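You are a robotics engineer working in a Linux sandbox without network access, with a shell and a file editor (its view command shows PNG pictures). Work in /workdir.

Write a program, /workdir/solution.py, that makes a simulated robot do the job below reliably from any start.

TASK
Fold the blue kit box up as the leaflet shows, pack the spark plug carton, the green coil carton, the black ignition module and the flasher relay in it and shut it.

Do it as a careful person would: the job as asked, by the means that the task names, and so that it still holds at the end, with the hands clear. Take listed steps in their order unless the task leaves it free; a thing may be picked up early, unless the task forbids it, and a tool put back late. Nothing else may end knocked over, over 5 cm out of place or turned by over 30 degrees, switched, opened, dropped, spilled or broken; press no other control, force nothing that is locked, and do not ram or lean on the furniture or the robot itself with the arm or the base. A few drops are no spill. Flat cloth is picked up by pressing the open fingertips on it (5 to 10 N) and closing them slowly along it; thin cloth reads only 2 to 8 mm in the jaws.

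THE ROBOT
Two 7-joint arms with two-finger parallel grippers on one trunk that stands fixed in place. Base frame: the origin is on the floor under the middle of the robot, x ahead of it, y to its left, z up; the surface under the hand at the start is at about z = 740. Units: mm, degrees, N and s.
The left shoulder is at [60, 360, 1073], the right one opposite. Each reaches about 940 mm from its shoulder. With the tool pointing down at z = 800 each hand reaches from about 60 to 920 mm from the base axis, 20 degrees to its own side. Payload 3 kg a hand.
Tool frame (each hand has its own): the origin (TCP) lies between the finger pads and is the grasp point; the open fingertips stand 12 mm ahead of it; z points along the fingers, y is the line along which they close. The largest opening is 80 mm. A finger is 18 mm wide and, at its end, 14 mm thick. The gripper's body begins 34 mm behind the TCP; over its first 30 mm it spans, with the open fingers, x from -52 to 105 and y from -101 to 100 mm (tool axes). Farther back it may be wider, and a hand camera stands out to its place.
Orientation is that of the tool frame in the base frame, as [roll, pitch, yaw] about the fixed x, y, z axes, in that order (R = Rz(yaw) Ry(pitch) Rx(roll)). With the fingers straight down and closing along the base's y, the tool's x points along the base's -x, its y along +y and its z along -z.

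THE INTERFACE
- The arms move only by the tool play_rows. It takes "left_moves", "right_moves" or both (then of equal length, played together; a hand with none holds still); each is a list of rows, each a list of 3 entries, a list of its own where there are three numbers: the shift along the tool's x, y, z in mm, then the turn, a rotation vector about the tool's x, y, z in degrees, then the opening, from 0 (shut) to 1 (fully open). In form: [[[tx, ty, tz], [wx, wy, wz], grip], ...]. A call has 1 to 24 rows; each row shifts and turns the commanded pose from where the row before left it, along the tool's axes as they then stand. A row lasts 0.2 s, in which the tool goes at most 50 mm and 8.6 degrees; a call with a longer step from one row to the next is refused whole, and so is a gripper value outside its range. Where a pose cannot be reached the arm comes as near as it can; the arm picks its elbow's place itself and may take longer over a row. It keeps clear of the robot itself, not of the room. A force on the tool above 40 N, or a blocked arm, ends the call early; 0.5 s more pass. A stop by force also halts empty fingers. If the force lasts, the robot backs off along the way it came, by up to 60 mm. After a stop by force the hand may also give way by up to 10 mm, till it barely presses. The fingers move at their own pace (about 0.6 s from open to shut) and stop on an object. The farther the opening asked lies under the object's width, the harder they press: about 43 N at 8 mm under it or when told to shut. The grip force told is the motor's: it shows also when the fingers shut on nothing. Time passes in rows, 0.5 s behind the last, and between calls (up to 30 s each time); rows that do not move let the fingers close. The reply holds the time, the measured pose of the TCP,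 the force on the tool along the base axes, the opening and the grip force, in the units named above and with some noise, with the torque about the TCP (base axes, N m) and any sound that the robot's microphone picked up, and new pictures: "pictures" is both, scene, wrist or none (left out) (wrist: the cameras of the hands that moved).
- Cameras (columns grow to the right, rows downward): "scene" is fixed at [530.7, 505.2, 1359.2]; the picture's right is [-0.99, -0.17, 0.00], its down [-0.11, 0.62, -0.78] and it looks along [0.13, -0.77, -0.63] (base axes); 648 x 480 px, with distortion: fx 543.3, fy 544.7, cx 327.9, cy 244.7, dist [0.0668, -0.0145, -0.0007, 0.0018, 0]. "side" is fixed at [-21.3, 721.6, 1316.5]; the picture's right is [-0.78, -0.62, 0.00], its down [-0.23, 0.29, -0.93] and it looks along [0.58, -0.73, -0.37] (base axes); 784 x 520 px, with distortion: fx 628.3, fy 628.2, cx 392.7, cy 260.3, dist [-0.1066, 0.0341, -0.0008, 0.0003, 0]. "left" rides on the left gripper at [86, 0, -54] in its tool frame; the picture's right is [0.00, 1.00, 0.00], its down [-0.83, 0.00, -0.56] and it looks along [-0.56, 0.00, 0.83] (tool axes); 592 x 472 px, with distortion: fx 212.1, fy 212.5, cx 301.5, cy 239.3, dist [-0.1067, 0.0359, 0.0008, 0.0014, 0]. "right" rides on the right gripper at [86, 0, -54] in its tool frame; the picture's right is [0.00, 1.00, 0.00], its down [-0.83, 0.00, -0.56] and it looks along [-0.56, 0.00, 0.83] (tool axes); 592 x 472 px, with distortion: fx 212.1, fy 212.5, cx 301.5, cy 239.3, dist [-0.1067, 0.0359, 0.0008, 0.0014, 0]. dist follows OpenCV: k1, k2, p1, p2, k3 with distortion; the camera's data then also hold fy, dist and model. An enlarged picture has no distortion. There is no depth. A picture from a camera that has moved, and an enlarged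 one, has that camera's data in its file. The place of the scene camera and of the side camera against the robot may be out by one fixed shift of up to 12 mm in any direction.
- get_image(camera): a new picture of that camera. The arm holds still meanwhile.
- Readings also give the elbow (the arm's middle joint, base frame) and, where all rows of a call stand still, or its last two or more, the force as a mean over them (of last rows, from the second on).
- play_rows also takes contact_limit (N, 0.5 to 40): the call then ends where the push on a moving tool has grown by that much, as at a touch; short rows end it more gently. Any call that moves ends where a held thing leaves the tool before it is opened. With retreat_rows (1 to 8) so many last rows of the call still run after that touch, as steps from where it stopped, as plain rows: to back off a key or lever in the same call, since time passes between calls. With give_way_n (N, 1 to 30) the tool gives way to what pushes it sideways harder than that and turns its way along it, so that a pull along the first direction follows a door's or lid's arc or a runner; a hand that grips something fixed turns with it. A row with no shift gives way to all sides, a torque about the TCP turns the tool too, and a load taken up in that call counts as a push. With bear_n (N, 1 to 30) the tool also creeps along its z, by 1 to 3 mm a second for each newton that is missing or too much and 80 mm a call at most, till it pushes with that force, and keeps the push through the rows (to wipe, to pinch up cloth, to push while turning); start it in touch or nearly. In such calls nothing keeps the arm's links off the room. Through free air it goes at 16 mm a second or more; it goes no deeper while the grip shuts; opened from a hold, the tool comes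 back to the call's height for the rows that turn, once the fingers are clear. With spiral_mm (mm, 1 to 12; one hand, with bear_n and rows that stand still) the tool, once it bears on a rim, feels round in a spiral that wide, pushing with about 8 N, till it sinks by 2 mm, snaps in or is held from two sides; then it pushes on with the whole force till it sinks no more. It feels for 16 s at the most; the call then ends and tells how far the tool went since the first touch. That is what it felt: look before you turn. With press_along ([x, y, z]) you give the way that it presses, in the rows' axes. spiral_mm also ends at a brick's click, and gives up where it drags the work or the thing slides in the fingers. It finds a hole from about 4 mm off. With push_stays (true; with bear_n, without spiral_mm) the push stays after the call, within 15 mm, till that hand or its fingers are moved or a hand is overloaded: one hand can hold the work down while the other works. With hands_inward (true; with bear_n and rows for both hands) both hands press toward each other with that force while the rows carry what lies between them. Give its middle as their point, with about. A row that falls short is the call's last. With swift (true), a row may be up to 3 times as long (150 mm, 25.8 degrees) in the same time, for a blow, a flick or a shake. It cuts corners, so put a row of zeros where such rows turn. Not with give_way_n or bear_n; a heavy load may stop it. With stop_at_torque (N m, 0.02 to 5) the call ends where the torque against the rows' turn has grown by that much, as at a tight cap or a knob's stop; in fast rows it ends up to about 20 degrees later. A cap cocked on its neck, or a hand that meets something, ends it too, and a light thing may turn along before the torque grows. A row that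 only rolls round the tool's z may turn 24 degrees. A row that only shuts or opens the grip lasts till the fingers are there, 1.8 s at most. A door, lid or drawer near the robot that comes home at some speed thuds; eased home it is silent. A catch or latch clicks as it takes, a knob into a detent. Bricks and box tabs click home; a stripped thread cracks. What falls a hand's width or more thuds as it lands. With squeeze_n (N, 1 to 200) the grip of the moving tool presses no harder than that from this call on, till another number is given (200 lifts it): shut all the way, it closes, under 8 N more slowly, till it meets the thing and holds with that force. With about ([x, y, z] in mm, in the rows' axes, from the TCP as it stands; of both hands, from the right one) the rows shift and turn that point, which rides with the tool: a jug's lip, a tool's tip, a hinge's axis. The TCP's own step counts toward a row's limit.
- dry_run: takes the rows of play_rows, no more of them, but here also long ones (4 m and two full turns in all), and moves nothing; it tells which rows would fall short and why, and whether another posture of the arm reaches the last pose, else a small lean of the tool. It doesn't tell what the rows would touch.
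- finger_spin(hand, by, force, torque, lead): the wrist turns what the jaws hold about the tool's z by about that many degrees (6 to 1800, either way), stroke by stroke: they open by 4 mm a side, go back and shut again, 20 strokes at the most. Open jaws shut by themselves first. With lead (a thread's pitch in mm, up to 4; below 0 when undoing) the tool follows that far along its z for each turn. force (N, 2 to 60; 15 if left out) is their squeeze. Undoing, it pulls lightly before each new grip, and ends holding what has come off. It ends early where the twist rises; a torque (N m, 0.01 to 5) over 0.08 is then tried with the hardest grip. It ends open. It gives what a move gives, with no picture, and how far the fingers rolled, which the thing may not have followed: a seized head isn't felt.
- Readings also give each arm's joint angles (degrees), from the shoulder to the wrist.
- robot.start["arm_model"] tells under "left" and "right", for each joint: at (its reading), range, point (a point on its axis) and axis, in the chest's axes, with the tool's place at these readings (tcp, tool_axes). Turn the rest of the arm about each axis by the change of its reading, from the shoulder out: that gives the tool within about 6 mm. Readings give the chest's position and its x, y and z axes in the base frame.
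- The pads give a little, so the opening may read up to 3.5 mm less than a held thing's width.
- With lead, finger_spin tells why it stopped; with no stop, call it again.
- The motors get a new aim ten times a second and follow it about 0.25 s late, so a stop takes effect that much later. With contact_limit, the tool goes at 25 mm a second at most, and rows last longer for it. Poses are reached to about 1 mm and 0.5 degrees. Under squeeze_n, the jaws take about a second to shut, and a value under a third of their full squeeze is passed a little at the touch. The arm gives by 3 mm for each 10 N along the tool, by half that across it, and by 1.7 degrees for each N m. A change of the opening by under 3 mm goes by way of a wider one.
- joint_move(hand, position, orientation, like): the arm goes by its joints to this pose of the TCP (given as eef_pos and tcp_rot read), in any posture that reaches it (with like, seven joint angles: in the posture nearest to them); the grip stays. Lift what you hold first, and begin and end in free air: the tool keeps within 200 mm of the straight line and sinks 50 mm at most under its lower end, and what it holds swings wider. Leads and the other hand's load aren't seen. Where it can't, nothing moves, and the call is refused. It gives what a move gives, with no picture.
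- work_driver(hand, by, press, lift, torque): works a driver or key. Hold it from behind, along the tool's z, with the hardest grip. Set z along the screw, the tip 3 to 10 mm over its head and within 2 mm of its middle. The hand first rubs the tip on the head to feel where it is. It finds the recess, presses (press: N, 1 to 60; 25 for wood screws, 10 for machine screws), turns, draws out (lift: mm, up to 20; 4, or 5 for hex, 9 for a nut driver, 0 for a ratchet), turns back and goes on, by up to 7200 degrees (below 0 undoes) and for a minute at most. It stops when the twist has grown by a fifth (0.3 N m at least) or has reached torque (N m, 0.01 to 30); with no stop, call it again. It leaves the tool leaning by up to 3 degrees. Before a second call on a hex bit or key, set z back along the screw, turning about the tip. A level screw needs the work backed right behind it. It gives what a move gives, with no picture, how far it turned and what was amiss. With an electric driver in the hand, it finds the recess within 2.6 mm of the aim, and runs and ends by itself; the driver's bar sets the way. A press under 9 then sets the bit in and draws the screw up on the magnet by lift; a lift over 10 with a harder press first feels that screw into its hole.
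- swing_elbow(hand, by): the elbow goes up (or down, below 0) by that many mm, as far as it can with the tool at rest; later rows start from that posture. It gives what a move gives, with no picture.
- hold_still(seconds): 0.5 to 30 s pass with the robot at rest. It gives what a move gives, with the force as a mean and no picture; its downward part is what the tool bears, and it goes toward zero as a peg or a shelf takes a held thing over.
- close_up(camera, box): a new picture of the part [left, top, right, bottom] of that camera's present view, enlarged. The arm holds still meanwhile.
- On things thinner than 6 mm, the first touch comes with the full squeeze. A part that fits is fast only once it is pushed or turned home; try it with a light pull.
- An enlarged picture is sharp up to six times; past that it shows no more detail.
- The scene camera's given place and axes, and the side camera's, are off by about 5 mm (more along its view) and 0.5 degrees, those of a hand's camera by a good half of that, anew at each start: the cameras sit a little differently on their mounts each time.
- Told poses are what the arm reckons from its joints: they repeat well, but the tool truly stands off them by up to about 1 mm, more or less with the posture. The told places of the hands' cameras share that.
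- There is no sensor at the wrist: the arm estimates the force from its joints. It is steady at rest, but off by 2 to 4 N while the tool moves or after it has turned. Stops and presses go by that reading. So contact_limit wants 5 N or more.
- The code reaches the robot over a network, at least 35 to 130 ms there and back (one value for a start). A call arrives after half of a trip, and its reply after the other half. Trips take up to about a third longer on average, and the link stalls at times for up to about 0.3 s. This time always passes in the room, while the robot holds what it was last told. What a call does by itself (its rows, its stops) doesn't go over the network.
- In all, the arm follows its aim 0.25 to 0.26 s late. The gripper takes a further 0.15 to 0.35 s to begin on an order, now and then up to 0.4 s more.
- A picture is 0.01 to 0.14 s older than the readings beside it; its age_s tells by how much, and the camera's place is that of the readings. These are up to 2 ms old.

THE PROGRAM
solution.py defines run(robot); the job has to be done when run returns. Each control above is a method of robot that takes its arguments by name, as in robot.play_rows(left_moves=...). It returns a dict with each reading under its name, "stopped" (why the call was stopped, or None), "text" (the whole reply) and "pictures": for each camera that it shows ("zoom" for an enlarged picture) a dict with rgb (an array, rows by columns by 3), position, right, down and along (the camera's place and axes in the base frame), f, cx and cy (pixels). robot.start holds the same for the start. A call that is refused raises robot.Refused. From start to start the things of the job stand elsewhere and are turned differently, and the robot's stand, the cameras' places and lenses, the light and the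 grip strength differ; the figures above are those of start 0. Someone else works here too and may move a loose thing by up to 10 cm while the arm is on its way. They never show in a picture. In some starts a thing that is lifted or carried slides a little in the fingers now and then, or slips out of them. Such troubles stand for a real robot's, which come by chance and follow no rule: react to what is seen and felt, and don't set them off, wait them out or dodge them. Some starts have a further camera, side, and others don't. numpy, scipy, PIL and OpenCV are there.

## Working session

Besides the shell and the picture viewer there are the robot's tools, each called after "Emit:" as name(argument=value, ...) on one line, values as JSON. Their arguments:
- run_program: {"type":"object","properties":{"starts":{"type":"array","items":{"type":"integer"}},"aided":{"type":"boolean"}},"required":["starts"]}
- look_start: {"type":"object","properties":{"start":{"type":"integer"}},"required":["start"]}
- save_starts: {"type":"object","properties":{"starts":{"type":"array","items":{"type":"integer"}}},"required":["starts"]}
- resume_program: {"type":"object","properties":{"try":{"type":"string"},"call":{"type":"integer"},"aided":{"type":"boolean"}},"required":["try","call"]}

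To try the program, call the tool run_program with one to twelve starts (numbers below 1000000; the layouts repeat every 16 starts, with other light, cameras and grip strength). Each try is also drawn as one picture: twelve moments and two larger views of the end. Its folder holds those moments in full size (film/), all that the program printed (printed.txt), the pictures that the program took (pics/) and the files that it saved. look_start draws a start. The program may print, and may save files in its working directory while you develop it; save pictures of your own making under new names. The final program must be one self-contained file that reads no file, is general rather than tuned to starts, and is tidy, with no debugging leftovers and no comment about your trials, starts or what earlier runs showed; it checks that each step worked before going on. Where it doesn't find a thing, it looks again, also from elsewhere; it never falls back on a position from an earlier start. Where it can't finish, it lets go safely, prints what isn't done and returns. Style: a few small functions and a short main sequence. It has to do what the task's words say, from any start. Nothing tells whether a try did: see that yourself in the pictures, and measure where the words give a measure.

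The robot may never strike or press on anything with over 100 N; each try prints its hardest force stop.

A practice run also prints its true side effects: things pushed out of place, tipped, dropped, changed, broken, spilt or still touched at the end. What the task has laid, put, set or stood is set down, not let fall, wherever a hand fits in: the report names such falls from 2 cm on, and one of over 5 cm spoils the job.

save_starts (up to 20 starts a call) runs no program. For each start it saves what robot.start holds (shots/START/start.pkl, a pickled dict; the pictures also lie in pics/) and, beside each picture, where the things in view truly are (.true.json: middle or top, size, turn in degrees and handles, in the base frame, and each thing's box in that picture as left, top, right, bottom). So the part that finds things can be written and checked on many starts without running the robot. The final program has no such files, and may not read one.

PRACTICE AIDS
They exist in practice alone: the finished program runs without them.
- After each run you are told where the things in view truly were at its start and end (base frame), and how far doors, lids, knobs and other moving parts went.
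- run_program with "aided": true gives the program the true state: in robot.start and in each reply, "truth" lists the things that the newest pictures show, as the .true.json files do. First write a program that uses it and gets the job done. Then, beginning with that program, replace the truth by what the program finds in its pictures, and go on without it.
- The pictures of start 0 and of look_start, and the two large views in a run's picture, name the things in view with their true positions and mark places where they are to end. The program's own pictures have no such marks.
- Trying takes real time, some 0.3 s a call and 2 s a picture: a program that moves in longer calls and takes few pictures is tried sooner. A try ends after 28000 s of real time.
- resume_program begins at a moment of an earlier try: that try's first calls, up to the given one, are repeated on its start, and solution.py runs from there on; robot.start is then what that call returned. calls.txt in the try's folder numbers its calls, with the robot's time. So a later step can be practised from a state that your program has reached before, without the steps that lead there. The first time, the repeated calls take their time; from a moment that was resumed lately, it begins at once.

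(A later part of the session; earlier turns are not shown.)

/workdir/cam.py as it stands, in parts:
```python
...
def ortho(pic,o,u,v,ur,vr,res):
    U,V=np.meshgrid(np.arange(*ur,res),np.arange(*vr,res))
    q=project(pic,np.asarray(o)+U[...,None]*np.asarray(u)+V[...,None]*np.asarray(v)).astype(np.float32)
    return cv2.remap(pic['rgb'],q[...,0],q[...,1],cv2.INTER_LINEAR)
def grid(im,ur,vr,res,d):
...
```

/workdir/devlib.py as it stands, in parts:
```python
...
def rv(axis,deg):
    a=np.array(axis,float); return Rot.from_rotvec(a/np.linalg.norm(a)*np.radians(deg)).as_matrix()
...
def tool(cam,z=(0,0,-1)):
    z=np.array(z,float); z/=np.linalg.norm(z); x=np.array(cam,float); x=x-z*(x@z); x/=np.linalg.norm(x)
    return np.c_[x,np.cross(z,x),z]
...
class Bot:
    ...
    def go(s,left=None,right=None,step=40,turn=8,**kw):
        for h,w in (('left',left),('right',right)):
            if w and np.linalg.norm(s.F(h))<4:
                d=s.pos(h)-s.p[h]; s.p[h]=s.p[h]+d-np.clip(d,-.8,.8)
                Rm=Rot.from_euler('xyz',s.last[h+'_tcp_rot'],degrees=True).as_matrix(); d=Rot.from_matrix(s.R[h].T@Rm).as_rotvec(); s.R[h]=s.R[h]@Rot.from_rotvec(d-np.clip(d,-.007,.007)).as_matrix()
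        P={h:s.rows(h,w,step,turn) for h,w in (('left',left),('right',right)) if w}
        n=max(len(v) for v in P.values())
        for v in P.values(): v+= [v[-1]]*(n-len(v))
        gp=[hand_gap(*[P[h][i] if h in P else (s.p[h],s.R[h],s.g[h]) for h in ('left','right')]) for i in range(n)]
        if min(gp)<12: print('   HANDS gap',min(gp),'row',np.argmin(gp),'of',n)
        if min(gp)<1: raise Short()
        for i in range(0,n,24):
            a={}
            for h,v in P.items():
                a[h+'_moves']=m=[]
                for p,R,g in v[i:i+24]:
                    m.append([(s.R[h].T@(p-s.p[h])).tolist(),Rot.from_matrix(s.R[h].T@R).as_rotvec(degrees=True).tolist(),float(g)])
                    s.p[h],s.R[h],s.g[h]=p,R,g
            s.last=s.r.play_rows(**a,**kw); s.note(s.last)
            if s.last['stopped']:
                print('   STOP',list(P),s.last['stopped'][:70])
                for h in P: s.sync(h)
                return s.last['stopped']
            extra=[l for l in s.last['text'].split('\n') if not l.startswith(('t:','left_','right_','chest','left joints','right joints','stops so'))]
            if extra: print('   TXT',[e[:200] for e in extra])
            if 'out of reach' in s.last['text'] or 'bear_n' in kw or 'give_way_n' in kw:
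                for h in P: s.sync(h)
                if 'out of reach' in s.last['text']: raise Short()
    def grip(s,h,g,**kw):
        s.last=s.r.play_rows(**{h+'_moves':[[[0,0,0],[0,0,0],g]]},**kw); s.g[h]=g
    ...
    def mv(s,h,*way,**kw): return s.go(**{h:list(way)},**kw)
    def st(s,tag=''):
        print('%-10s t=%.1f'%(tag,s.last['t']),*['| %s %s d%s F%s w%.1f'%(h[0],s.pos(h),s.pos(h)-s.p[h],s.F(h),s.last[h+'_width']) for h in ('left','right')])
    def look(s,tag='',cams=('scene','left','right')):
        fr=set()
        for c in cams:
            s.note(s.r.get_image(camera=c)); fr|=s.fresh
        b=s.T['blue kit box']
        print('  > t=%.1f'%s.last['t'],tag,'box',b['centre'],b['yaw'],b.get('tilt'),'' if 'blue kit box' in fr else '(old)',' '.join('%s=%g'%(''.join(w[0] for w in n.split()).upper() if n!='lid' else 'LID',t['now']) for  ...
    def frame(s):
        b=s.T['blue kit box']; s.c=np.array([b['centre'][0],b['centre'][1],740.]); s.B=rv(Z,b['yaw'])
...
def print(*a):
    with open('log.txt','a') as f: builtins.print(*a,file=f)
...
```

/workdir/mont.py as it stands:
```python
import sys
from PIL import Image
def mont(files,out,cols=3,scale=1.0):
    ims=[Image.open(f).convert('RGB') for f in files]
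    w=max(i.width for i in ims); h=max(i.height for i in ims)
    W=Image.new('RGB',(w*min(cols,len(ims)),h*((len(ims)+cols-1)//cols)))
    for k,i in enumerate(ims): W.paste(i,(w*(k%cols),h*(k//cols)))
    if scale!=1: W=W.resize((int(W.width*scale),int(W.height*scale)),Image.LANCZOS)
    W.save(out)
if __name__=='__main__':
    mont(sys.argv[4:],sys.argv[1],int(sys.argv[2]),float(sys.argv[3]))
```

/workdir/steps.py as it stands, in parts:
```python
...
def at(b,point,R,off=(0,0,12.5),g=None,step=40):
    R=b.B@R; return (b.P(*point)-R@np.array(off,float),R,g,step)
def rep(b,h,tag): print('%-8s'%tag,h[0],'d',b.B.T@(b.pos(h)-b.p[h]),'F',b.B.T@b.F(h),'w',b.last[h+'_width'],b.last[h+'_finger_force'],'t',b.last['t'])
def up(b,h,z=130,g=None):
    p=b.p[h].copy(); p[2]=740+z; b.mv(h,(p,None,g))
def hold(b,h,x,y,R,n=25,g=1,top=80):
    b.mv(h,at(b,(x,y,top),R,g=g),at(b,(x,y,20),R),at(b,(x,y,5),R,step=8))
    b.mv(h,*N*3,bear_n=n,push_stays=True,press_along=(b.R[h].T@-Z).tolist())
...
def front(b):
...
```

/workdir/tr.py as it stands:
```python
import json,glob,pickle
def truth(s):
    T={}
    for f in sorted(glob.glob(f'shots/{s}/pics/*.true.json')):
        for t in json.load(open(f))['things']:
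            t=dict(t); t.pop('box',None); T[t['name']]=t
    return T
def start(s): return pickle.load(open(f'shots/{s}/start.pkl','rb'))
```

Emit:
resume_program(try="024_start8", call=71, aided=true)

```text
start 8: the program ran to its end; ended at 199 s after 70 calls; force stops 1, the hardest at 40 N; side effects: kit box is still touched; kit box lid is still touched; picture: runs/028_start8/film.png
truly, at the start (base frame, mm): blue kit box middle [692.0, -93.0, 741.0], turned 177.0 degrees; spark plug carton middle [876.0, -511.0, 752.0], turned -179.0 degrees; blue kit box inside top [692.0, -94.0, 742.0], turned 177.0 degrees; green coil carton middle [658.0, -501.0, 762.0], turned -29.0 degrees; black ignition module middle [590.0, 140.0, 751.0], turned 46.0 degrees; flasher relay middle [751.0, 150.0, 760.0], turned 35.0 degrees; blue kit box right front ear middle [586.0, 14.0, 741.0], turned to -0.0 degrees (shut 90.0, open 0.0); blue kit box right side middle [581.0, -87.0, 741.0], turned to -0.0 degrees (shut 90.0, open 0.0); blue kit box wall top middle [699.0, 36.0, 741.0], turned to -0.0 degrees (shut 90.0, open 0.0); blue kit box inner wall middle [700.0, 64.0, 741.0], turned to -0.0 degrees (shut 90.0, open 0.0); blue kit box front wall middle [697.0, 8.0, 741.0], turned to -0.0 degrees (shut 90.0, open 0.0); blue kit box right lid wing middle [580.0, -289.0, 741.0], turned to 0.0 degrees (shut 90.0, open 0.0); blue kit box right back ear middle [576.0, -187.0, 741.0], turned to 0.0 degrees (shut 90.0, open 0.0); blue kit box lid flap middle [678.0, -383.0, 741.0], turned to 0.0 degrees (shut 90.0, open 0.0); blue kit box lid middle [683.0, -290.0, 741.0], turned to 0.0 degrees (shut 90.0, open 0.0); blue kit box back wall middle [687.0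, -193.0, 741.0], turned to -0.0 degrees (shut 90.0, open 0.0)
truly, at the end (base frame, mm): blue kit box middle [596.0, -138.0, 741.0], turned 178.0 degrees; spark plug carton middle [876.0, -511.0, 752.0], turned -179.0 degrees; blue kit box inside top [596.0, -139.0, 742.0], turned 178.0 degrees; green coil carton middle [658.0, -501.0, 762.0], turned -29.0 degrees; black ignition module middle [590.0, 126.0, 751.0], turned 46.0 degrees; flasher relay middle [751.0, 150.0, 760.0], turned 35.0 degrees; blue kit box right back ear middle [504.0, -234.0, 767.0], turned to -0.3 degrees (shut 90.0, open 0.0); blue kit box back wall middle [592.0, -238.0, 741.0], turned to 0.0 degrees (shut 90.0, open 0.0); blue kit box left front ear middle [656.0, -67.0, 768.0], turned to 87.5 degrees (shut 90.0, open 0.0); blue kit box wall top middle [601.0, -10.0, 753.0], turned to 5.0 degrees (shut 90.0, open 0.0); blue kit box front wall middle [600.0, -38.0, 746.0], turned to 12.0 degrees (shut 90.0, open 0.0); blue kit box inner wall middle [602.0, 17.0, 761.0], turned to 1.4 degrees (shut 90.0, open 0.0); blue kit box right side middle [508.0, -134.0, 767.0], turned to 86.2 degrees (shut 90.0, open 0.0); blue kit box right front ear middle [540.0, -62.0, 769.0], turned to 87.8 degrees (shut 90.0, open 0.0); blue kit box lid middle [588.0, -335.0, 741.0], turned to 0.0 degrees (shut 90.0, open 0.0); blue kit box right lid wing middle [485.0, -335.0, 741.0], turned to 0.5 degrees (shut 90.0, open 0.0)
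truly, parts that move: blue kit box right front ear turns from 90 (shut) to 0 (open) degrees: -0 at the start, -0 to 87.9 on the way, 87.8 at the end; blue kit box right side turns from 90 (shut) to 0 (open) degrees: -0 at the start, -0 to 86.3 on the way, 86.2 at the end; blue kit box wall top turns from 90 (shut) to 0 (open) degrees: -0 at the start, -0.3 to 18.9 on the way, 5 at the end; blue kit box inner wall turns from 90 (shut) to 0 (open) degrees: -0 at the start, -0 to 13.9 on the way, 1.4 at the end; blue kit box front wall turns from 90 (shut) to 0 (open) degrees: -0 at the start, -0 to 38 on the way, 12 at the end; blue kit box right lid wing turns from 90 (shut) to 0 (open) degrees: 0 at the start, 0 to 0.5 on the way, 0.5 at the end; blue kit box right back ear turns from 90 (shut) to 0 (open) degrees: 0 at the start, -0.4 to 0 on the way, -0.3 at the end; blue kit box lid flap turns from 90 (shut) to 0 (open) degrees: 0 at the start, 0 to 0.1 on the way, 0.1 at the end
```

```bash
cd /workdir && ./lg
```

```text
/workdir/runs/028_start8
  > t=149.6  box [596.0, -111.0, 741.0] 179.0 0  LFE=87.5 LS=87.8 RFE=87.9
  > t=156.2  box [596.0, -111.0, 741.0] 179.0 0  LBE=-8.2 RFE=87.9 RS=86.3
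edge     l d [ 0.2 -2.4  1.5] F [-1.5 -9.4  2.8] w 0.0 28.1 t 159.5
first    l d [ 0.7  0.7 -0.3] F [-1.1 -1.5  0.6] w 0.0 27.8 t 166.4
  > t=166.4 first box [597.0, -111.0, 741.0] 179.0 0  FW=38 IW=12.4 LFE=87.5 RFE=87.9 RS=86.3 WT=17.6
  > t=168.3 set box [597.0, -111.0, 741.0] 179.0 0  FW=11.6 IW=1.4 LBE=-8.2 LFE=87.5 RS=86.3 WT=5.1
   STOP ['left'] stopped in row 14 (left hand): the force on the tool passed its limit 
second   l d [ 0.1 -0.4  0.1] F [ 0.1 -1.  -1.6] w 30.0 0.1 t 177.8
  > t=177.8 second box [596.0, -138.0, 741.0] 178.0 0  FW=12 IW=1.4 LFE=87.5 RFE=87.9 RS=86.2 WT=5
   HANDS gap 11.54382935450382 row 17 of 18
90       l d [-0.4 -0.2  0.4] F [-0.3 -0.8 -1.7] w 30.0 0.0 t 182.3
  > t=182.3 90 box [596.0, -138.0, 741.0] 178.0 0  FW=12 IW=1.4 LFE=87.5 LS=87.6 RFE=87.8 RS=86.2 WT=5
   HANDS gap 11.505432188936332 row 2 of 3
45       l d [ 0.3 -0.6 -0.2] F [-0.6 -0.3 -0.1] w 30.0 0.1 t 183.6
  > t=183.6  box [596.0, -138.0, 741.0] 178.0 0  FW=12 IW=1.4 LFE=87.5 LS=87.6 RFE=87.8 RS=86.2 WT=5
   HANDS gap 11.470525674784092 row 2 of 3
35       l d [-0.1 -0.9  0.3] F [-0.2  0.1 -0.2] w 30.0 0.0 t 184.9
  > t=184.9  box [596.0, -138.0, 741.0] 178.0 0  FW=12 IW=1.4 LFE=87.5 LS=87.6 RFE=87.8 RS=86.2 WT=5
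   HANDS gap 11.439109812047079 row 2 of 3
26       l d [ 0.1 -1.   0.2] F [0.2 0.1 0. ] w 30.0 0.0 t 186.2
  > t=186.2  box [596.0, -138.0, 741.0] 178.0 0  FW=12 IW=1.4 LFE=87.5 LS=87.6 RFE=87.8 RS=86.2 WT=5
   HANDS gap 11.439109812047121 row 0 of 5
w24      l d [-0.4 -1.1  0.5] F [-0.2  0.4 -0.1] w 24.0 0.0 t 187.9
  > t=187.9  box [596.0, -138.0, 741.0] 178.0 0  FW=12 IW=1.4 LFE=87.5 LS=87.6 RFE=87.8 RS=86.2 WT=5
   HANDS gap 11.43910981204722 row 0 of 5
w18      l d [ 0.1 -0.1  0.3] F [-0.4  0.6 -0.6] w 18.0 0.0 t 189.6
  > t=189.6  box [596.0, -138.0, 741.0] 178.0 0  FW=12 IW=1.4 LFE=87.5 LS=87.6 RFE=87.8 RS=86.2 WT=5
   HANDS gap 11.439109812047072 row 0 of 5
w13      l d [-0.3 -0.3  0. ] F [-0.1  0.4 -0.2] w 13.0 0.1 t 191.3
  > t=191.3  box [596.0, -138.0, 741.0] 178.0 0  FW=12 IW=1.4 LFE=87.5 LS=87.6 RFE=87.8 RS=86.2 WT=5
   HANDS gap 11.43910981204715 row 0 of 5
w8       l d [-0.1 -0.   0.1] F [-0.2  1.  -0.3] w 8.0 0.0 t 193.0
  > t=193.0  box [596.0, -138.0, 741.0] 178.0 0  FW=12 IW=1.4 LFE=87.5 LS=87.6 RFE=87.8 RS=86.2 WT=5
   HANDS gap 11.439109812047214 row 0 of 5
w4       l d [-0.  -0.3  0.1] F [-0.2  0.8  0.1] w 4.0 0.0 t 194.7
  > t=194.7  box [596.0, -138.0, 741.0] 178.0 0  FW=12 IW=1.4 LFE=87.5 RFE=87.8 RS=86.2 WT=5
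shut     l d [-0.  -0.3  0.1] F [-0.3  0.8  0. ] w 0.0 28.3 t 196.1
  > t=196.1  box [596.0, -138.0, 741.0] 178.0 0  FW=12 IW=1.4 LFE=87.5 RFE=87.8 RS=86.2 WT=5
   HANDS gap 11.546447343065346 row 0 of 2
  > t=198.6 free box [596.0, -138.0, 741.0] 178.0 0  FW=12 IW=1.4 LFE=87.5 RFE=87.8 RS=86.2 WT=5
```

```bash
cd /workdir && python3 - <<'E'
from tr import *
import numpy as np, cv2
from cam import *
ims=[]
for s in range(16):
    T=truth(s); st=start(s)
    print(s,[(n.split()[-2][:4],[int(v) for v in t['centre'][:2]],int(t['yaw'])) for n,t in T.items() if 'centre' in t and 'yaw' in t and ('kit' not in n or n=='blue kit box')])
    pic=st['pictures']['scene']
    im=ortho(pic,[0,0,740],[0,-1,0],[-1,0,0],(-400,760),(-1150,-400),2.5)
    im=grid(im,(-400,760),(-1150,-400),2.5,100); cv2.putText(im,str(s),(40,50),0,1,(0,255,0),2); ims.append(im)
M=np.vstack([np.hstack(ims[i:i+4]) for i in range(0,16,4)])
cv2.imwrite('pics/a.png',M[...,::-1])
print(T.keys())
E
```

```text
0 [('kit', [702, -192], 160), ('plug', [597, -518], 42), ('coil', [797, -541], -87), ('igni', [570, 108], 87), ('flas', [805, 75], -27)]
1 [('kit', [649, -156], -179), ('plug', [729, -533], 65), ('coil', [733, -635], -160), ('igni', [587, 85], 155), ('flas', [665, 97], -6)]
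2 [('kit', [708, -23], -178), ('plug', [529, -237], -108), ('coil', [763, -467], -178), ('igni', [833, 170], 53), ('flas', [539, -114], 10)]
3 [('kit', [689, -125], 161), ('plug', [728, -516], -90), ('coil', [733, -618], 147), ('igni', [548, 129], 132), ('flas', [689, 127], -75)]
4 [('kit', [691, -102], 164), ('plug', [805, -496], -141), ('coil', [646, -485], 96), ('igni', [762, 197], 96), ('flas', [600, 161], -24)]
5 [('kit', [658, -137], 171), ('plug', [604, -473], -158), ('coil', [771, -486], -46), ('igni', [628, 179], 121), ('flas', [573, 81], -32)]
6 [('kit', [661, -204], 157), ('plug', [594, -546], -117), ('coil', [710, -534], -67), ('igni', [608, 148], -167), ('flas', [760, -6], -57)]
7 [('kit', [664, -145], 165), ('plug', [729, -547], 150), ('coil', [612, -489], -21), ('igni', [635, 234], -114), ('flas', [537, 203], -53)]
8 [('kit', [692, -93], 177), ('plug', [876, -511], -179), ('coil', [658, -501], -29), ('igni', [590, 140], 46), ('flas', [751, 150], 35)]
9 [('kit', [667, -218], -6), ('plug', [727, -511], -112), ('coil', [570, -546], -95), ('igni', [673, 182], -128), ('flas', [547, 131], -85)]
10 [('kit', [715, -181], -179), ('plug', [637, -544], -169), ('coil', [742, -517], -105), ('igni', [884, 132], 145), ('flas', [770, 39], -83), ('blue', [655, 442], -91)]
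11 [('kit', [695, -29], 164), ('plug', [678, -525], -135), ('coil', [787, -440], -99), ('igni', [547, 184], 57), ('flas', [634, 169], 13)]
12 [('kit', [693, -53], -177), ('plug', [773, -409], 55), ('coil', [681, -592], -145), ('igni', [713, 221], -13), ('flas', [553, 165], 101)]
13 [('kit', [675, -188], -179), ('plug', [626, -479], 3), ('coil', [759, -534], -13), ('igni', [643, 178], -38), ('flas', [784, 125], -126)]
14 [('kit', [697, -172], -169), ('plug', [553, -625], 82), ('coil', [656, -557], 24), ('igni', [686, 118], -149), ('flas', [606, 99], -37)]
15 [('kit', [672, -60], 172), ('plug', [647, -560], 175), ('coil', [631, -442], 40), ('igni', [586, 175], -83), ('flas', [683, 185], -2)]
dict_keys(['blue kit box', 'spark plug carton', 'blue kit box inside', 'green coil carton', 'black ignition module', 'flasher relay', 'blue kit box right front ear', 'blue kit box right lid wing', 'blue kit box inner wall', 'blue kit box wall top', 'blue kit box front wall', 'blue kit box right side', 'blue kit box lid flap', 'blue kit box lid', 'blue kit box right back ear', 'blue kit box back wall'])
```

View /workdir/pics/a.png

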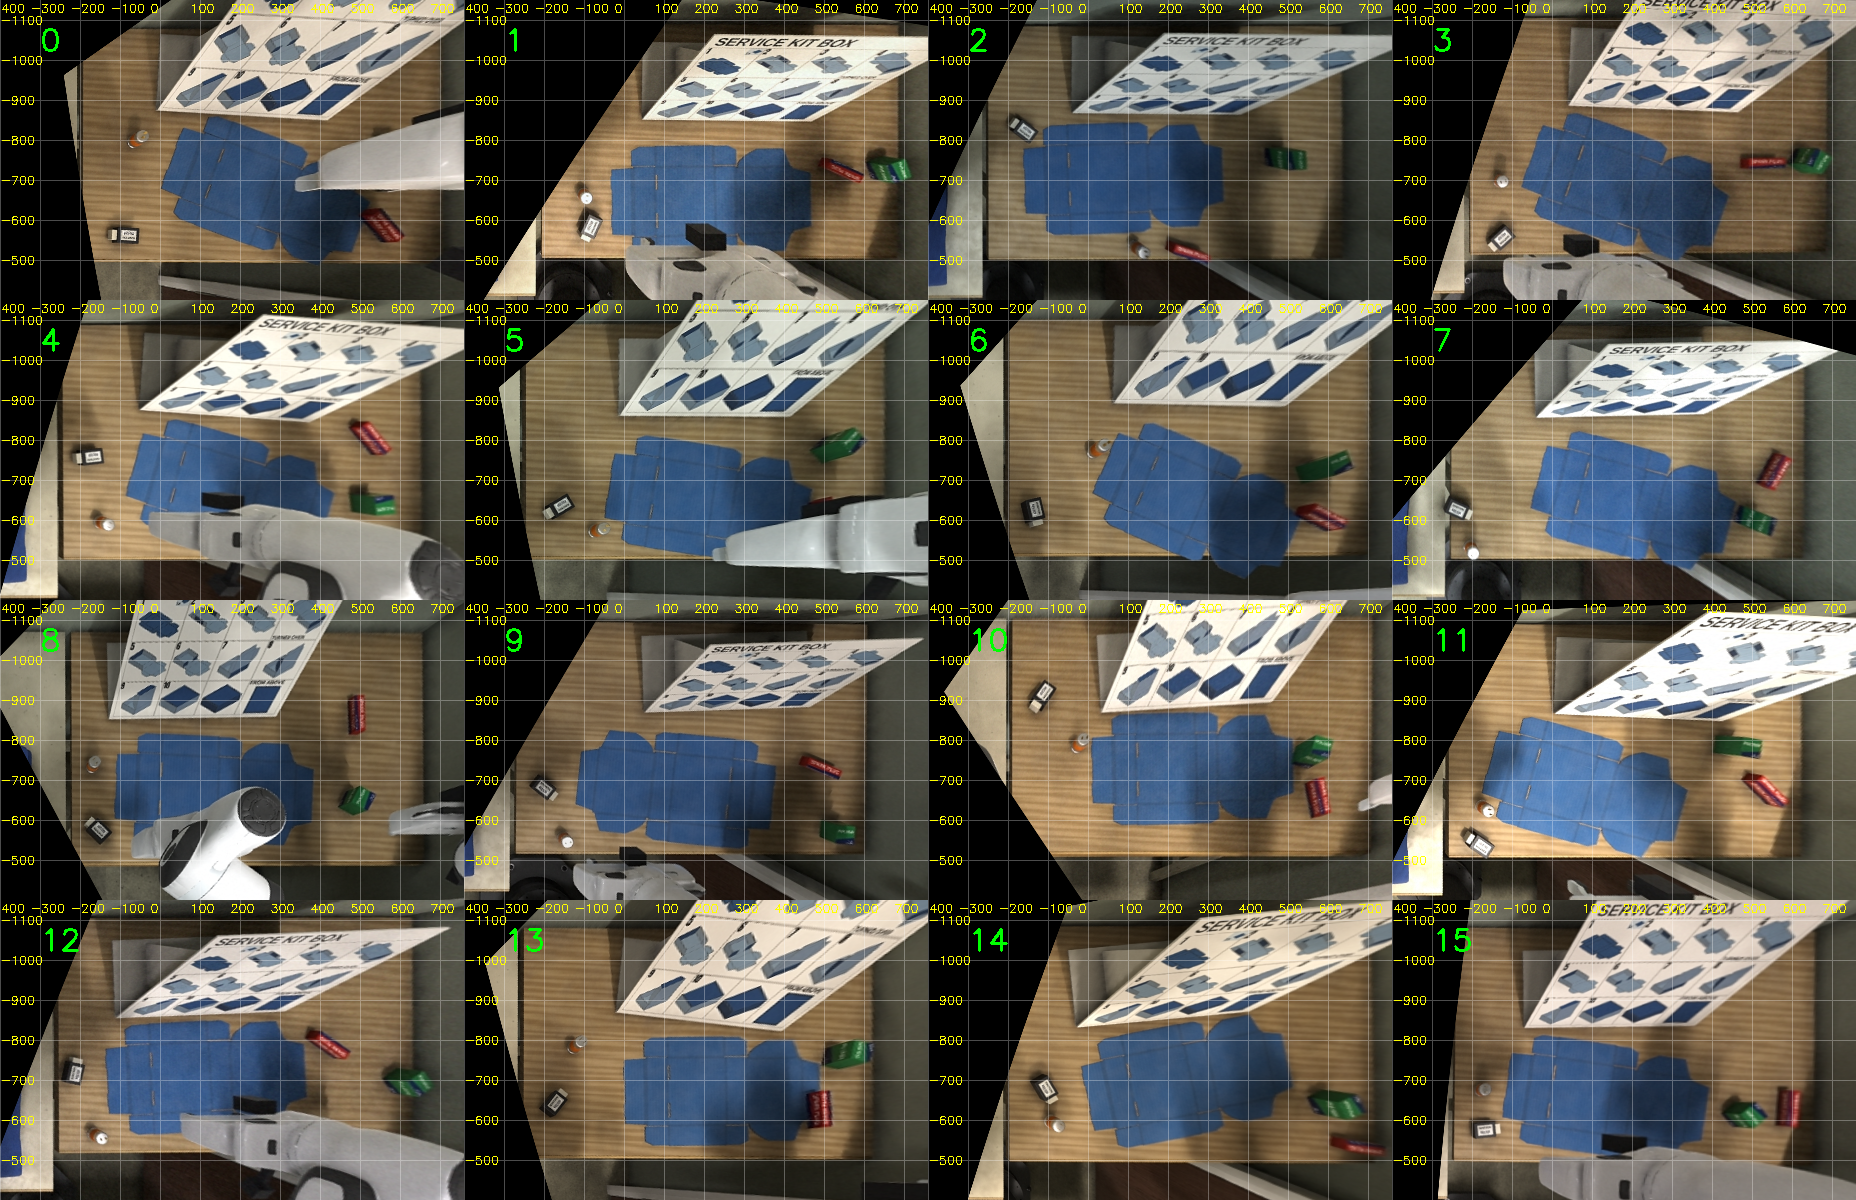

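```bash
cd /workdir && python3 -c "
from tr import *
T=truth(8)
for n in ('spark plug carton','green coil carton','black ignition module','flasher relay','blue kit box','blue kit box lid','blue kit box inside'): print(T[n])"
sed -i "s/                return s.last\['stopped'\]/                if 'contact_limit' not in kw: raise Short()\n                return s.last['stopped']/" devlib.py; grep -n "raise Short" devlib.py
```

```text
{'name': 'spark plug carton', 'centre': [876.0, -511.0, 752.0], 'size': [88.0, 24.0, 24.0], 'yaw': -179.0, 'tilt': 0, 'foot_top_z': [740.0, 764.0]}
{'name': 'green coil carton', 'centre': [658.0, -501.0, 762.0], 'size': [45.0, 45.0, 45.0], 'yaw': -29.0, 'tilt': 0, 'foot_top_z': [740.0, 785.0]}
{'name': 'black ignition module', 'centre': [590.0, 140.0, 751.0], 'size': [64.0, 38.0, 23.0], 'yaw': 46.0, 'tilt': 0, 'foot_top_z': [740.0, 763.0]}
{'name': 'flasher relay', 'centre': [751.0, 150.0, 760.0], 'size': [32.0, 32.0, 41.0], 'yaw': 35.0, 'tilt': 0, 'foot_top_z': [740.0, 781.0]}
{'name': 'blue kit box', 'centre': [692.0, -93.0, 741.0], 'size': [172.0, 149.0, 2.0], 'yaw': 177.0, 'tilt': 0, 'foot_top_z': [740.0, 742.0]}
{'name': 'blue kit box lid', 'centre': [683.0, -290.0, 741.0], 'moves': 'turns', 'axis': [-1.0, 0.05, 0.0], 'pivot': [686.0, -219.0, 741.0], 'now': 0.0, 'shut_open': [90.0, 0.0]}
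{'name': 'blue kit box inside', 'top': [692.0, -94.0, 742.0], 'size': [146.0, 116.0], 'yaw': 177.0}
60:        if min(gp)<1: raise Short()
72:                if 'contact_limit' not in kw: raise Short()
78:                if 'out of reach' in s.last['text']: raise Short()
```

```bash
cd /workdir && cat > exp.py <<'E'
def main(b):
    b.look(); b.frame()
    R=rv(Z,46)@tool(-X)
    b.mv(L,([590,140,850],R,.8),([590,140,757],R,.8,20)); b.grip(L,0,squeeze_n=30); b.mv(L,([590,140,800],),([690,200,800],tool(-X)),([690,200,757],None,0,10)); b.grip(L,.7); up(b,L)
    b.mv(L,at(b,(0,-200,110),tool(-Y),g=0)); up(b,Rr,30); hold(b,Rr,52,113,tool(X),top=30); b.look(); b.frame()
    front(b)
E
./mk
```

```text
(no output)
```

Emit:
resume_program(try="024_start8", call=71, aided=true)

```text
start 8: the program ran to its end; ended at 203 s after 59 calls; force stops 0; side effects: kit box is still touched; kit box front is still touched; kit box inner is still touched; kit box lid is still touched; picture: runs/029_start8/film.png
truly, at the start (base frame, mm): blue kit box middle [692.0, -93.0, 741.0], turned 177.0 degrees; spark plug carton middle [876.0, -511.0, 752.0], turned -179.0 degrees; blue kit box inside top [692.0, -94.0, 742.0], turned 177.0 degrees; green coil carton middle [658.0, -501.0, 762.0], turned -29.0 degrees; black ignition module middle [590.0, 140.0, 751.0], turned 46.0 degrees; flasher relay middle [751.0, 150.0, 760.0], turned 35.0 degrees; blue kit box right front ear middle [586.0, 14.0, 741.0], turned to -0.0 degrees (shut 90.0, open 0.0); blue kit box right side middle [581.0, -87.0, 741.0], turned to -0.0 degrees (shut 90.0, open 0.0); blue kit box wall top middle [699.0, 36.0, 741.0], turned to -0.0 degrees (shut 90.0, open 0.0); blue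 kit box inner wall middle [700.0, 64.0, 741.0], turned to -0.0 degrees (shut 90.0, open 0.0); blue kit box front wall middle [697.0, 8.0, 741.0], turned to -0.0 degrees (shut 90.0, open 0.0); blue kit box right lid wing middle [580.0, -289.0, 741.0], turned to 0.0 degrees (shut 90.0, open 0.0); blue kit box right back ear middle [576.0, -187.0, 741.0], turned to 0.0 degrees (shut 90.0, open 0.0); blue kit box lid flap middle [678.0, -383.0, 741.0], turned to 0.0 degrees (shut 90.0, open 0.0); blue kit box lid middle [683.0, -290.0, 741.0], turned to 0.0 degrees (shut 90.0, open 0.0); blue kit box back wall middle [687.0, -193.0, 741.0], turned to -0.0 degrees (shut 90.0, open 0.0)
truly, at the end (base frame, mm): blue kit box middle [598.0, -109.0, 741.0], turned 179.0 degrees; spark plug carton middle [876.0, -511.0, 752.0], turned -179.0 degrees; blue kit box inside top [598.0, -110.0, 742.0], turned 179.0 degrees; green coil carton middle [658.0, -501.0, 762.0], turned -29.0 degrees; black ignition module middle [690.0, 201.0, 751.0], turned 0.0 degrees; flasher relay middle [751.0, 150.0, 760.0], turned 35.0 degrees; blue kit box inner wall middle [599.0, -40.0, 769.0], turned to 105.6 degrees (shut 90.0, open 0.0); blue kit box front wall middle [599.0, -34.0, 767.0], turned to 89.7 degrees (shut 90.0, open 0.0); blue kit box wall top middle [599.0, -37.0, 794.0], turned to 73.1 degrees (shut 90.0, open 0.0); blue kit box right back ear middle [510.0, -208.0, 767.0], turned to -0.3 degrees (shut 90.0, open 0.0); blue kit box left front ear middle [656.0, -38.0, 767.0], turned to 89.6 degrees (shut 90.0, open 0.0); blue kit box back wall middle [596.0, -210.0, 741.0], turned to 0.1 degrees (shut 90.0, open 0.0); blue kit box right front ear middle [542.0, -36.0,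 767.0], turned to 89.7 degrees (shut 90.0, open 0.0); blue kit box lid middle [595.0, -307.0, 741.0], turned to 0.0 degrees (shut 90.0, open 0.0); blue kit box right lid wing middle [492.0, -309.0, 741.0], turned to 0.4 degrees (shut 90.0, open 0.0); blue kit box left side middle [684.0, -110.0, 767.0], turned to 89.0 degrees (shut 90.0, open 0.0)
truly, parts that move: blue kit box right front ear turns from 90 (shut) to 0 (open) degrees: -0 at the start, -0 to 94.5 on the way, 89.7 at the end; blue kit box right side turns from 90 (shut) to 0 (open) degrees: -0 at the start, -0 to 86.3 on the way, 86.3 at the end; blue kit box wall top turns from 90 (shut) to 0 (open) degrees: -0 at the start, -0.3 to 102.9 on the way, 73.1 at the end; blue kit box inner wall turns from 90 (shut) to 0 (open) degrees: -0 at the start, -0 to 105.6 on the way, 105.6 at the end; blue kit box front wall turns from 90 (shut) to 0 (open) degrees: -0 at the start, -0 to 90.6 on the way, 89.7 at the end; blue kit box right lid wing turns from 90 (shut) to 0 (open) degrees: 0 at the start, 0 to 0.4 on the way, 0.4 at the end; blue kit box right back ear turns from 90 (shut) to 0 (open) degrees: 0 at the start, -0.4 to 0 on the way, -0.3 at the end; blue kit box lid flap turns from 90 (shut) to 0 (open) degrees: 0 at the start, 0 to 0.1 on the way, 0.1 at the end
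```

```bash
cd /workdir && ./lg | grep -v "gap 11"
```

```text
/workdir/runs/029_start8
  > t=149.6  box [596.0, -111.0, 741.0] 179.0 0  LFE=87.5 LS=87.8 RFE=87.9
  > t=166.4  box [596.0, -110.0, 741.0] 179.0 0  LBE=-8.2 RFE=87.9 RS=86.3
edge     l d [ 1.  -1.9  1.4] F [ 0.3 -7.9  2.5] w 0.0 0.4 t 169.7
first    l d [ 1.   0.2 -0.1] F [-1.1 -2.6  0.3] w 0.0 0.7 t 176.6
  > t=176.6 first box [597.0, -110.0, 741.0] 179.0 0  FW=39 IW=11.6 LFE=87.5 RFE=87.9 RS=86.3 WT=15.5
  > t=178.5 set box [597.0, -110.0, 741.0] 179.0 0  FW=12.1 LBE=-8.2 LFE=87.5 RS=86.3 WT=3
second   l d [ 0.1 -0.3  0.5] F [ 0.2 -1.5  0.7] w 29.8 0.1 t 187.7
  > t=187.7 second box [598.0, -110.0, 741.0] 179.0 0  FW=58.2 IW=10.7 LFE=87.5 RFE=87.8 RS=86.3 WT=23.8
90       l d [ 0.  -0.6  0.5] F [-2.   0.1  1.6] w 30.1 0.1 t 192.1
  > t=192.1 90 box [598.0, -111.0, 741.0] 179.0 0  FW=89.7 IW=12 LFE=93.4 LS=87.8 RFE=94.3 WT=75.9
   HANDS gap 10.970449608247215 row 2 of 3
45       l d [ 0.2 -0.7  1.5] F [ 0.9 -0.4  3. ] w 29.9 0.0 t 193.4
  > t=193.4  box [598.0, -110.0, 741.0] 179.0 0  FW=90.5 IW=16.3 LFE=92.9 LS=89.8 RFE=92.9 WT=94.8
   HANDS gap 10.918089969933021 row 2 of 3
35       l d [-0.   0.1  0.6] F [0.1 1.  2.8] w 30.1 0.7 t 194.8
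  > t=194.8  box [598.0, -110.0, 741.0] 179.0 0  FW=90.6 IW=26.4 LFE=92.1 LS=90.6 RFE=92.1 WT=102.9
   HANDS gap 10.870966295450245 row 2 of 3
26       l d [ 0.3  0.1 -0.3] F [-0.4  2.1  1.8] w 30.2 0.2 t 196.1
  > t=196.1  box [598.0, -110.0, 741.0] 179.0 0  FW=90.5 IW=40.2 LFE=91.4 LS=90.6 RFE=91.4 WT=102.9
   HANDS gap 10.868348338788245 row 0 of 5
w24      l d [ 0.3 -0.3 -1. ] F [-0.1  3.4  0.3] w 24.7 1.4 t 197.8
  > t=197.8  box [598.0, -110.0, 741.0] 179.0 0  FW=90.4 IW=47.6 LFE=90.2 LS=90.6 RFE=90.2 WT=102.2
   HANDS gap 10.86311242546423 row 0 of 5
w18      l d [ 0.2  0.1 -1.4] F [-0.3  3.5  0.4] w 18.0 1.0 t 199.7
  > t=199.7  box [598.0, -110.0, 741.0] 179.0 0  FW=90.1 IW=58.6 LFE=89.7 LS=90.6 RFE=89.7 WT=101.4
   HANDS gap 10.85874916436066 row 0 of 5
w13      l d [ 1.   0.9 -0.6] F [1.3 4.9 0.2] w 14.5 9.4 t 201.5
  > t=201.5  box [597.0, -110.0, 741.0] 179.0 0  FW=89.2 IW=64.8 LFE=89.6 LS=90.6 RFE=89.6 WT=98.6
   HANDS gap 10.854385903257317 row 0 of 5
   STOP ['left'] stopped in row 5 (left hand): the held thing left the tool; the comman
SHORT
```

```bash
cd /workdir && sed -i 's/if min(gp)<12/if min(gp)<8/' devlib.py && tail -2 runs/029_start8/calls.txt && cat > exp.py <<'E'
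def main(b):
    print(b.last['text']); h=L
    b.look(); b.frame()
    b.grip(h,.2); b.look('open')
    b.grip(h,0,squeeze_n=25); rep(b,h,'shut'); print(b.last['text'][-200:]); b.look()
    b.grip(h,.3); b.look('open'); up(b,h,100); b.look('free')
    b.mv(h,at(b,(0,-66,60),tool(X),g=0)); b.mv(h,at(b,(0,-66,50),tool(X),g=0,step=3)); rep(b,h,'press'); b.look('press'); up(b,h,100); b.look('free')
    print(b.T['front wall'],b.T['wall top'],b.T['inner wall'],b.T['right side'],b.T['right front ear'],b.T['blue kit box'])
E
./mk
```

```text
129 201.6 s get_image
130 203.1 s play_rows
```

Emit:
resume_program(try="029_start8", call=130, aided=true)

```text
start 8: the program ran to its end; ended at 209 s after 19 calls; force stops 0; side effects: kit box is still touched; kit box lid is still touched; picture: runs/030_start8/film.png
truly, at the start (base frame, mm): blue kit box middle [692.0, -93.0, 741.0], turned 177.0 degrees; spark plug carton middle [876.0, -511.0, 752.0], turned -179.0 degrees; blue kit box inside top [692.0, -94.0, 742.0], turned 177.0 degrees; green coil carton middle [658.0, -501.0, 762.0], turned -29.0 degrees; black ignition module middle [590.0, 140.0, 751.0], turned 46.0 degrees; flasher relay middle [751.0, 150.0, 760.0], turned 35.0 degrees; blue kit box right front ear middle [586.0, 14.0, 741.0], turned to -0.0 degrees (shut 90.0, open 0.0); blue kit box right side middle [581.0, -87.0, 741.0], turned to -0.0 degrees (shut 90.0, open 0.0); blue kit box wall top middle [699.0, 36.0, 741.0], turned to -0.0 degrees (shut 90.0, open 0.0); blue kit box inner wall middle [700.0, 64.0, 741.0], turned to -0.0 degrees (shut 90.0, open 0.0); blue kit box front wall middle [697.0, 8.0, 741.0], turned to -0.0 degrees (shut 90.0, open 0.0); blue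 kit box right lid wing middle [580.0, -289.0, 741.0], turned to 0.0 degrees (shut 90.0, open 0.0); blue kit box right back ear middle [576.0, -187.0, 741.0], turned to 0.0 degrees (shut 90.0, open 0.0); blue kit box lid flap middle [678.0, -383.0, 741.0], turned to 0.0 degrees (shut 90.0, open 0.0); blue kit box lid middle [683.0, -290.0, 741.0], turned to 0.0 degrees (shut 90.0, open 0.0); blue kit box back wall middle [687.0, -193.0, 741.0], turned to -0.0 degrees (shut 90.0, open 0.0)
truly, at the end (base frame, mm): blue kit box middle [598.0, -109.0, 741.0], turned 179.0 degrees; spark plug carton middle [876.0, -511.0, 752.0], turned -179.0 degrees; blue kit box inside top [598.0, -110.0, 742.0], turned 179.0 degrees; green coil carton middle [658.0, -501.0, 762.0], turned -29.0 degrees; black ignition module middle [690.0, 201.0, 751.0], turned 0.0 degrees; flasher relay middle [751.0, 150.0, 760.0], turned 35.0 degrees; blue kit box right back ear middle [510.0, -208.0, 767.0], turned to -0.3 degrees (shut 90.0, open 0.0); blue kit box wall top middle [599.0, -37.0, 794.0], turned to 73.2 degrees (shut 90.0, open 0.0); blue kit box back wall middle [596.0, -210.0, 741.0], turned to 0.1 degrees (shut 90.0, open 0.0); blue kit box inner wall middle [599.0, -40.0, 769.0], turned to 105.5 degrees (shut 90.0, open 0.0); blue kit box front wall middle [599.0, -34.0, 767.0], turned to 89.6 degrees (shut 90.0, open 0.0); blue kit box left front ear middle [656.0, -38.0, 767.0], turned to 89.6 degrees (shut 90.0, open 0.0); blue kit box right front ear middle [542.0, -36.0, 767.0], turned to 89.6 degrees (shut 90.0, open 0.0); blue kit box lid middle [595.0, -307.0, 741.0], turned to 0.0 degrees (shut 90.0, open 0.0); blue kit box right lid wing middle [492.0, -309.0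, 741.0], turned to 0.4 degrees (shut 90.0, open 0.0); blue kit box right side middle [511.0, -108.0, 767.0], turned to 88.6 degrees (shut 90.0, open 0.0)
truly, parts that move: blue kit box right front ear turns from 90 (shut) to 0 (open) degrees: -0 at the start, -0 to 94.5 on the way, 89.6 at the end; blue kit box right side turns from 90 (shut) to 0 (open) degrees: -0 at the start, -0 to 88.6 on the way, 88.6 at the end; blue kit box wall top turns from 90 (shut) to 0 (open) degrees: -0 at the start, -0.3 to 102.9 on the way, 73.2 at the end; blue kit box inner wall turns from 90 (shut) to 0 (open) degrees: -0 at the start, -0 to 106.4 on the way, 105.5 at the end; blue kit box front wall turns from 90 (shut) to 0 (open) degrees: -0 at the start, -0 to 90.6 on the way, 89.6 at the end; blue kit box right lid wing turns from 90 (shut) to 0 (open) degrees: 0 at the start, 0 to 0.4 on the way, 0.4 at the end; blue kit box right back ear turns from 90 (shut) to 0 (open) degrees: 0 at the start, -0.4 to 0 on the way, -0.3 at the end; blue kit box lid flap turns from 90 (shut) to 0 (open) degrees: 0 at the start, 0 to 0.1 on the way, 0.1 at the end
```

```bash
cd /workdir && ./lg 1500
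```

```text
/workdir/runs/030_start8
t: 203.1
left_eef_pos: [608.9, -37.8, 779.8]
left_tcp_rot: [-179.6, 0.0, 179.1]
left_ft_force: [1.4, -2.5, -1.2]
left_mean force: [-2.01, -3.38, 2.68]
left_moment: [0.14, -0.07, -0.06]
left_width: 7.0
left_finger_force: 3.2
left_joint angles: [34.0, 46.0, 2.0, 95.2, -1.7, 38.7, 35.9]
left_elbow: [293.9, 197.9, 1232.9]
right_eef_pos: [545.4, -221.6, 754.2]
right_tcp_rot: [-180.0, 0.5, 179.1]
right_ft_force: [-3.9, -1.4, 25.7]
right_mean force: [-3.26, 0.29, 25.43]
right_still pressing with: 25
right_moment: [-0.06, 0.17, 0.18]
right_width: 79.8
right_finger_force: 0.2
right_joint angles: [11.9, 29.9, 3.1, 133.9, -6.0, 15.8, 21.3]
right_elbow: [283.1, -308.0, 1306.0]
left joints allow a turn about the tool's z of: [270.0, -110.0]
chest position: [-0.5, 0.2, 1073.0]
chest axes: [[1.0, 0.0, 0.0005], [0.0, 1.0, -0.0001], [-0.0005, 0.0001, 1.0]]
stops so far: 1, the hardest at 40 N
stopped in row 5 (left hand): the held thing left the tool; the commanded pose is now the measured one
  > t=203.1  box [598.0, -109.0, 741.0] 179.0 0  FW=89.7 IW=105.6 LFE=89.6 LS=89 RFE=89.7 WT=73.1
  > t=204.4 open box [598.0, -109.0, 741.0] 179.0 0  FW=89.6 IW=105.6 LFE=89.6 LS=89 RFE=89.7 WT=73.1
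shut     l d [-0.4 -0.2 -0.1] F [-1.8  0.4 -0.5] w 6.2 31.4 t 206.3
low a turn about the tool's z of: [270.0, -110.0]
chest position: [-0.4, 0.3, 1073.0]
chest axes: [[1.0, 0.0, 0.0005], [0.0, 1.0, -0.0002], [-0.0005, 0.0002, 1.0]]
stops so far: 1, the hardest at 40 N
  > t=206.3  box [598.0, -109.0, 741.0] 179.0 0  FW=89.7 IW=106.4 LFE=89.6 LS=89 RFE=89.6 WT=73.9
  > t=207.7 open box [598.0, -109.0, 741.0] 179.0 0  FW=89.6 IW=105.5 LFE=89.6 LS=89 RFE=89.6 WT=73.2
  > t=208.8 free box [598.0, -109.0, 741.0] 179.0 0  FW=89.6 IW=105.5 LFE=89.6 RFE=89.6 RS=88.6 WT=73.2
   HANDS gap 0.0 row 0 of 1
SHORT
```

```bash
cd /workdir && cat > exp.py <<'E'
def main(b):
    h=L
    b.look(); b.frame()
    b.grip(h,.2)
    p=b.p[h].copy(); p[2]=740+12.5+12; b.mv(h,(p,))
    for n in (8,15,40):
        b.mv(h,(None,None,0),*N*6,squeeze_n=n); rep(b,h,'shut'); b.look()
        b.mv(h,(None,None,.2),*N*4); b.look('open')
    b.mv(h,(p+100*Z,)); b.mv(h,at(b,(0,-200,110),tool(X))); up(b,Rr,100); b.mv(Rr,at(b,(0,0,80),tool(Y),g=1)); b.look('free')
    b.r.close_up(camera='right',box=[150,200,450,440])
    print(b.T['front wall'],b.T['wall top'],b.T['inner wall'],b.T['right side'],b.T['right front ear'],b.T['blue kit box'])
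E
./mk
```

```text
(no output)
```

Emit:
resume_program(try="029_start8", call=130, aided=true)

```text
start 8: the program ran to its end; ended at 226 s after 37 calls; force stops 0; side effects: none; picture: runs/031_start8/film.png
truly, at the start (base frame, mm): blue kit box middle [692.0, -93.0, 741.0], turned 177.0 degrees; spark plug carton middle [876.0, -511.0, 752.0], turned -179.0 degrees; blue kit box inside top [692.0, -94.0, 742.0], turned 177.0 degrees; green coil carton middle [658.0, -501.0, 762.0], turned -29.0 degrees; black ignition module middle [590.0, 140.0, 751.0], turned 46.0 degrees; flasher relay middle [751.0, 150.0, 760.0], turned 35.0 degrees; blue kit box right front ear middle [586.0, 14.0, 741.0], turned to -0.0 degrees (shut 90.0, open 0.0); blue kit box right side middle [581.0, -87.0, 741.0], turned to -0.0 degrees (shut 90.0, open 0.0); blue kit box wall top middle [699.0, 36.0, 741.0], turned to -0.0 degrees (shut 90.0, open 0.0); blue kit box inner wall middle [700.0, 64.0, 741.0], turned to -0.0 degrees (shut 90.0, open 0.0); blue kit box front wall middle [697.0, 8.0, 741.0], turned to -0.0 degrees (shut 90.0, open 0.0); blue kit box right lid wing middle [580.0, -289.0, 741.0], turned to 0.0 degrees (shut 90.0, open 0.0); blue kit box right back ear middle [576.0, -187.0, 741.0], turned to 0.0 degrees (shut 90.0, open 0.0); blue kit box lid flap middle [678.0, -383.0, 741.0], turned to 0.0 degrees (shut 90.0, open 0.0); blue kit box lid middle [683.0, -290.0, 741.0], turned to 0.0 degrees (shut 90.0, open 0.0); blue kit box back wall middle [687.0, -193.0, 741.0], turned to -0.0 degrees (shut 90.0, open 0.0)
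truly, at the end (base frame, mm): blue kit box middle [598.0, -109.0, 741.0], turned 179.0 degrees; spark plug carton middle [876.0, -511.0, 752.0], turned -179.0 degrees; blue kit box inside top [598.0, -110.0, 742.0], turned 179.0 degrees; green coil carton middle [658.0, -501.0, 762.0], turned -29.0 degrees; black ignition module middle [690.0, 201.0, 751.0], turned 0.0 degrees; flasher relay middle [751.0, 150.0, 760.0], turned 35.0 degrees; blue kit box wall top middle [599.0, -37.0, 793.0], turned to 82.4 degrees (shut 90.0, open 0.0); blue kit box inner wall middle [599.0, -40.0, 768.0], turned to 96.7 degrees (shut 90.0, open 0.0); blue kit box front wall middle [599.0, -34.0, 767.0], turned to 89.5 degrees (shut 90.0, open 0.0); blue kit box right side middle [511.0, -108.0, 767.0], turned to 88.9 degrees (shut 90.0, open 0.0); blue kit box left side middle [684.0, -111.0, 767.0], turned to 89.0 degrees (shut 90.0, open 0.0); blue kit box right front ear middle [542.0, -36.0, 767.0], turned to 89.6 degrees (shut 90.0, open 0.0); blue kit box left front ear middle [656.0, -38.0, 767.0], turned to 89.6 degrees (shut 90.0, open 0.0); blue kit box back wall middle [596.0, -210.0, 741.0], turned to 0.0 degrees (shut 90.0, open 0.0); blue kit box right back ear middle [509.0, -208.0, 767.0], turned to -0.3 degrees (shut 90.0, open 0.0); blue kit box left back ear middle [686.0, -210.0, 767.0], turned to -8.2 degrees (shut 90.0, open 0.0)
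truly, parts that move: blue kit box right front ear turns from 90 (shut) to 0 (open) degrees: -0 at the start, -0 to 89.7 on the way, 89.6 at the end; blue kit box right side turns from 90 (shut) to 0 (open) degrees: -0 at the start, -0 to 89 on the way, 88.9 at the end; blue kit box wall top turns from 90 (shut) to 0 (open) degrees: -0 at the start, -0 to 82.5 on the way, 82.4 at the end; blue kit box inner wall turns from 90 (shut) to 0 (open) degrees: -0 at the start, -0 to 105.8 on the way, 96.7 at the end; blue kit box front wall turns from 90 (shut) to 0 (open) degrees: -0 at the start, -0 to 89.7 on the way, 89.5 at the end; blue kit box right lid wing turns from 90 (shut) to 0 (open) degrees: 0 at the start, 0 to 0.4 on the way, 0.4 at the end; blue kit box right back ear turns from 90 (shut) to 0 (open) degrees: 0 at the start, -0.3 to 0 on the way, -0.3 at the end; blue kit box lid flap turns from 90 (shut) to 0 (open) degrees: 0 at the start, 0 to 0 on the way, 0 at the end
```

```bash
cd /workdir && ./lg 1500; cat > lp <<'E'
#!/bin/bash
d=$(ls -d /workdir/runs/*|tail -1); python3 /workdir/mont.py /workdir/pics/a.png ${2:-3} ${3:-1} $(ls $d/pics/*.png | tail -${1:-3})
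E
chmod +x lp; ./lp 4 2
```

```text
/workdir/runs/031_start8
  > t=203.1  box [598.0, -109.0, 741.0] 179.0 0  FW=89.7 IW=105.6 LS=89 RFE=89.7 RS=88.6 WT=73.1
shut     l d [ 0.1 -0.5  0.1] F [-1.6  0.4 -0.3] w 6.4 8.4 t 207.9
  > t=207.9  box [598.0, -109.0, 741.0] 179.0 0  FW=89.7 IW=105.8 LS=89 RFE=89.6 RS=88.8 WT=74.5
  > t=209.9 open box [598.0, -109.0, 741.0] 179.0 0  FW=89.5 IW=99.1 LS=88.9 RFE=89.6 RS=88.8 WT=80
shut     l d [-0.2 -0.5 -0.1] F [-2.4  0.7 -0.3] w 6.2 33.6 t 212.6
  > t=212.6  box [598.0, -109.0, 741.0] 179.0 0  FW=89.6 IW=99.2 LS=88.9 RFE=89.6 RS=88.9 WT=81.2
  > t=214.7 open box [598.0, -109.0, 741.0] 179.0 0  FW=89.5 IW=97.8 LS=88.9 RFE=89.6 RS=88.9 WT=81.4
shut     l d [ 0.  -0.6 -0.5] F [ 0.8  0.8 -0.3] w 6.1 35.9 t 217.4
  > t=217.4  box [598.0, -109.0, 741.0] 179.0 0  FW=89.6 IW=98 LS=89 RFE=89.6 RS=89 WT=82.5
  > t=219.3 open box [598.0, -109.0, 741.0] 179.0 0  FW=89.5 IW=96.7 LS=89 RFE=89.6 RS=89 WT=82.4
  > t=226.1 free box [598.0, -109.0, 741.0] 179.0 0  FW=89.5 IW=96.7 LBE=-8.2 LS=89 RFE=89.6 RS=88.9 WT=82.4
{'name': 'blue kit box front wall', 'centre': [599.0, -34.0, 767.0], 'moves': 'turns', 'axis': [1.0, -0.02, 0.0], 'pivot': [599.0, -35.0, 741.0], 'now': 89.5, 'shut_open': [90.0, 0.0]} {'name': 'blue kit box wall top', 'centre': [599.0, -37.0, 793.0], 'moves': 'turns', 'axis': [1.0, -0.02, 0.0], 'pivot': [599.0, -34.0, 793.0], 'now': 82.4, 'shut_open': [90.0, 0.0]} {'name': 'blue kit box inner wall', 'centre': [599.0, -40.0, 768.0], 'handles': [[599.0, -40.0, 750.0]], 'moves': 'turns', 'axis': [1.0, -0.02, 0.0], 'pivot': [599.0, -39.0, 794.0], 'now': 96.7, 'shut_open': [90.0, 0.0]} {'name': 'blue kit box right side', 'centre': [511.0, -108.0, 767.0], 'moves': 'turns', 'axis': [0.02, 1.0, 0.0], 'pivot': [512.0, -108.0, 741.0], 'now':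 88.9, 'shut_open': [90.0, 0.0]} {'name': 'blue kit box right front ear', 'centre': [542.0, -36.0, 767.0], 'handles': [[564.0, -36.0, 763.0]], 'moves': 'turns', 'axis': [0.02, 0.0, -1.0], 'pivot': [512.0, -36.0, 767.0], 'now': 89.6, 'shut_open': [90.0, 0.0]} {'name': 'blue kit box', 'centre': [598.0, -109.0, 741.0], 'size': [172.0, 149.0, 2.0], 'yaw': 179.0, 'tilt': 0, 'foot_top_z': [740.0, 742.0]}
```

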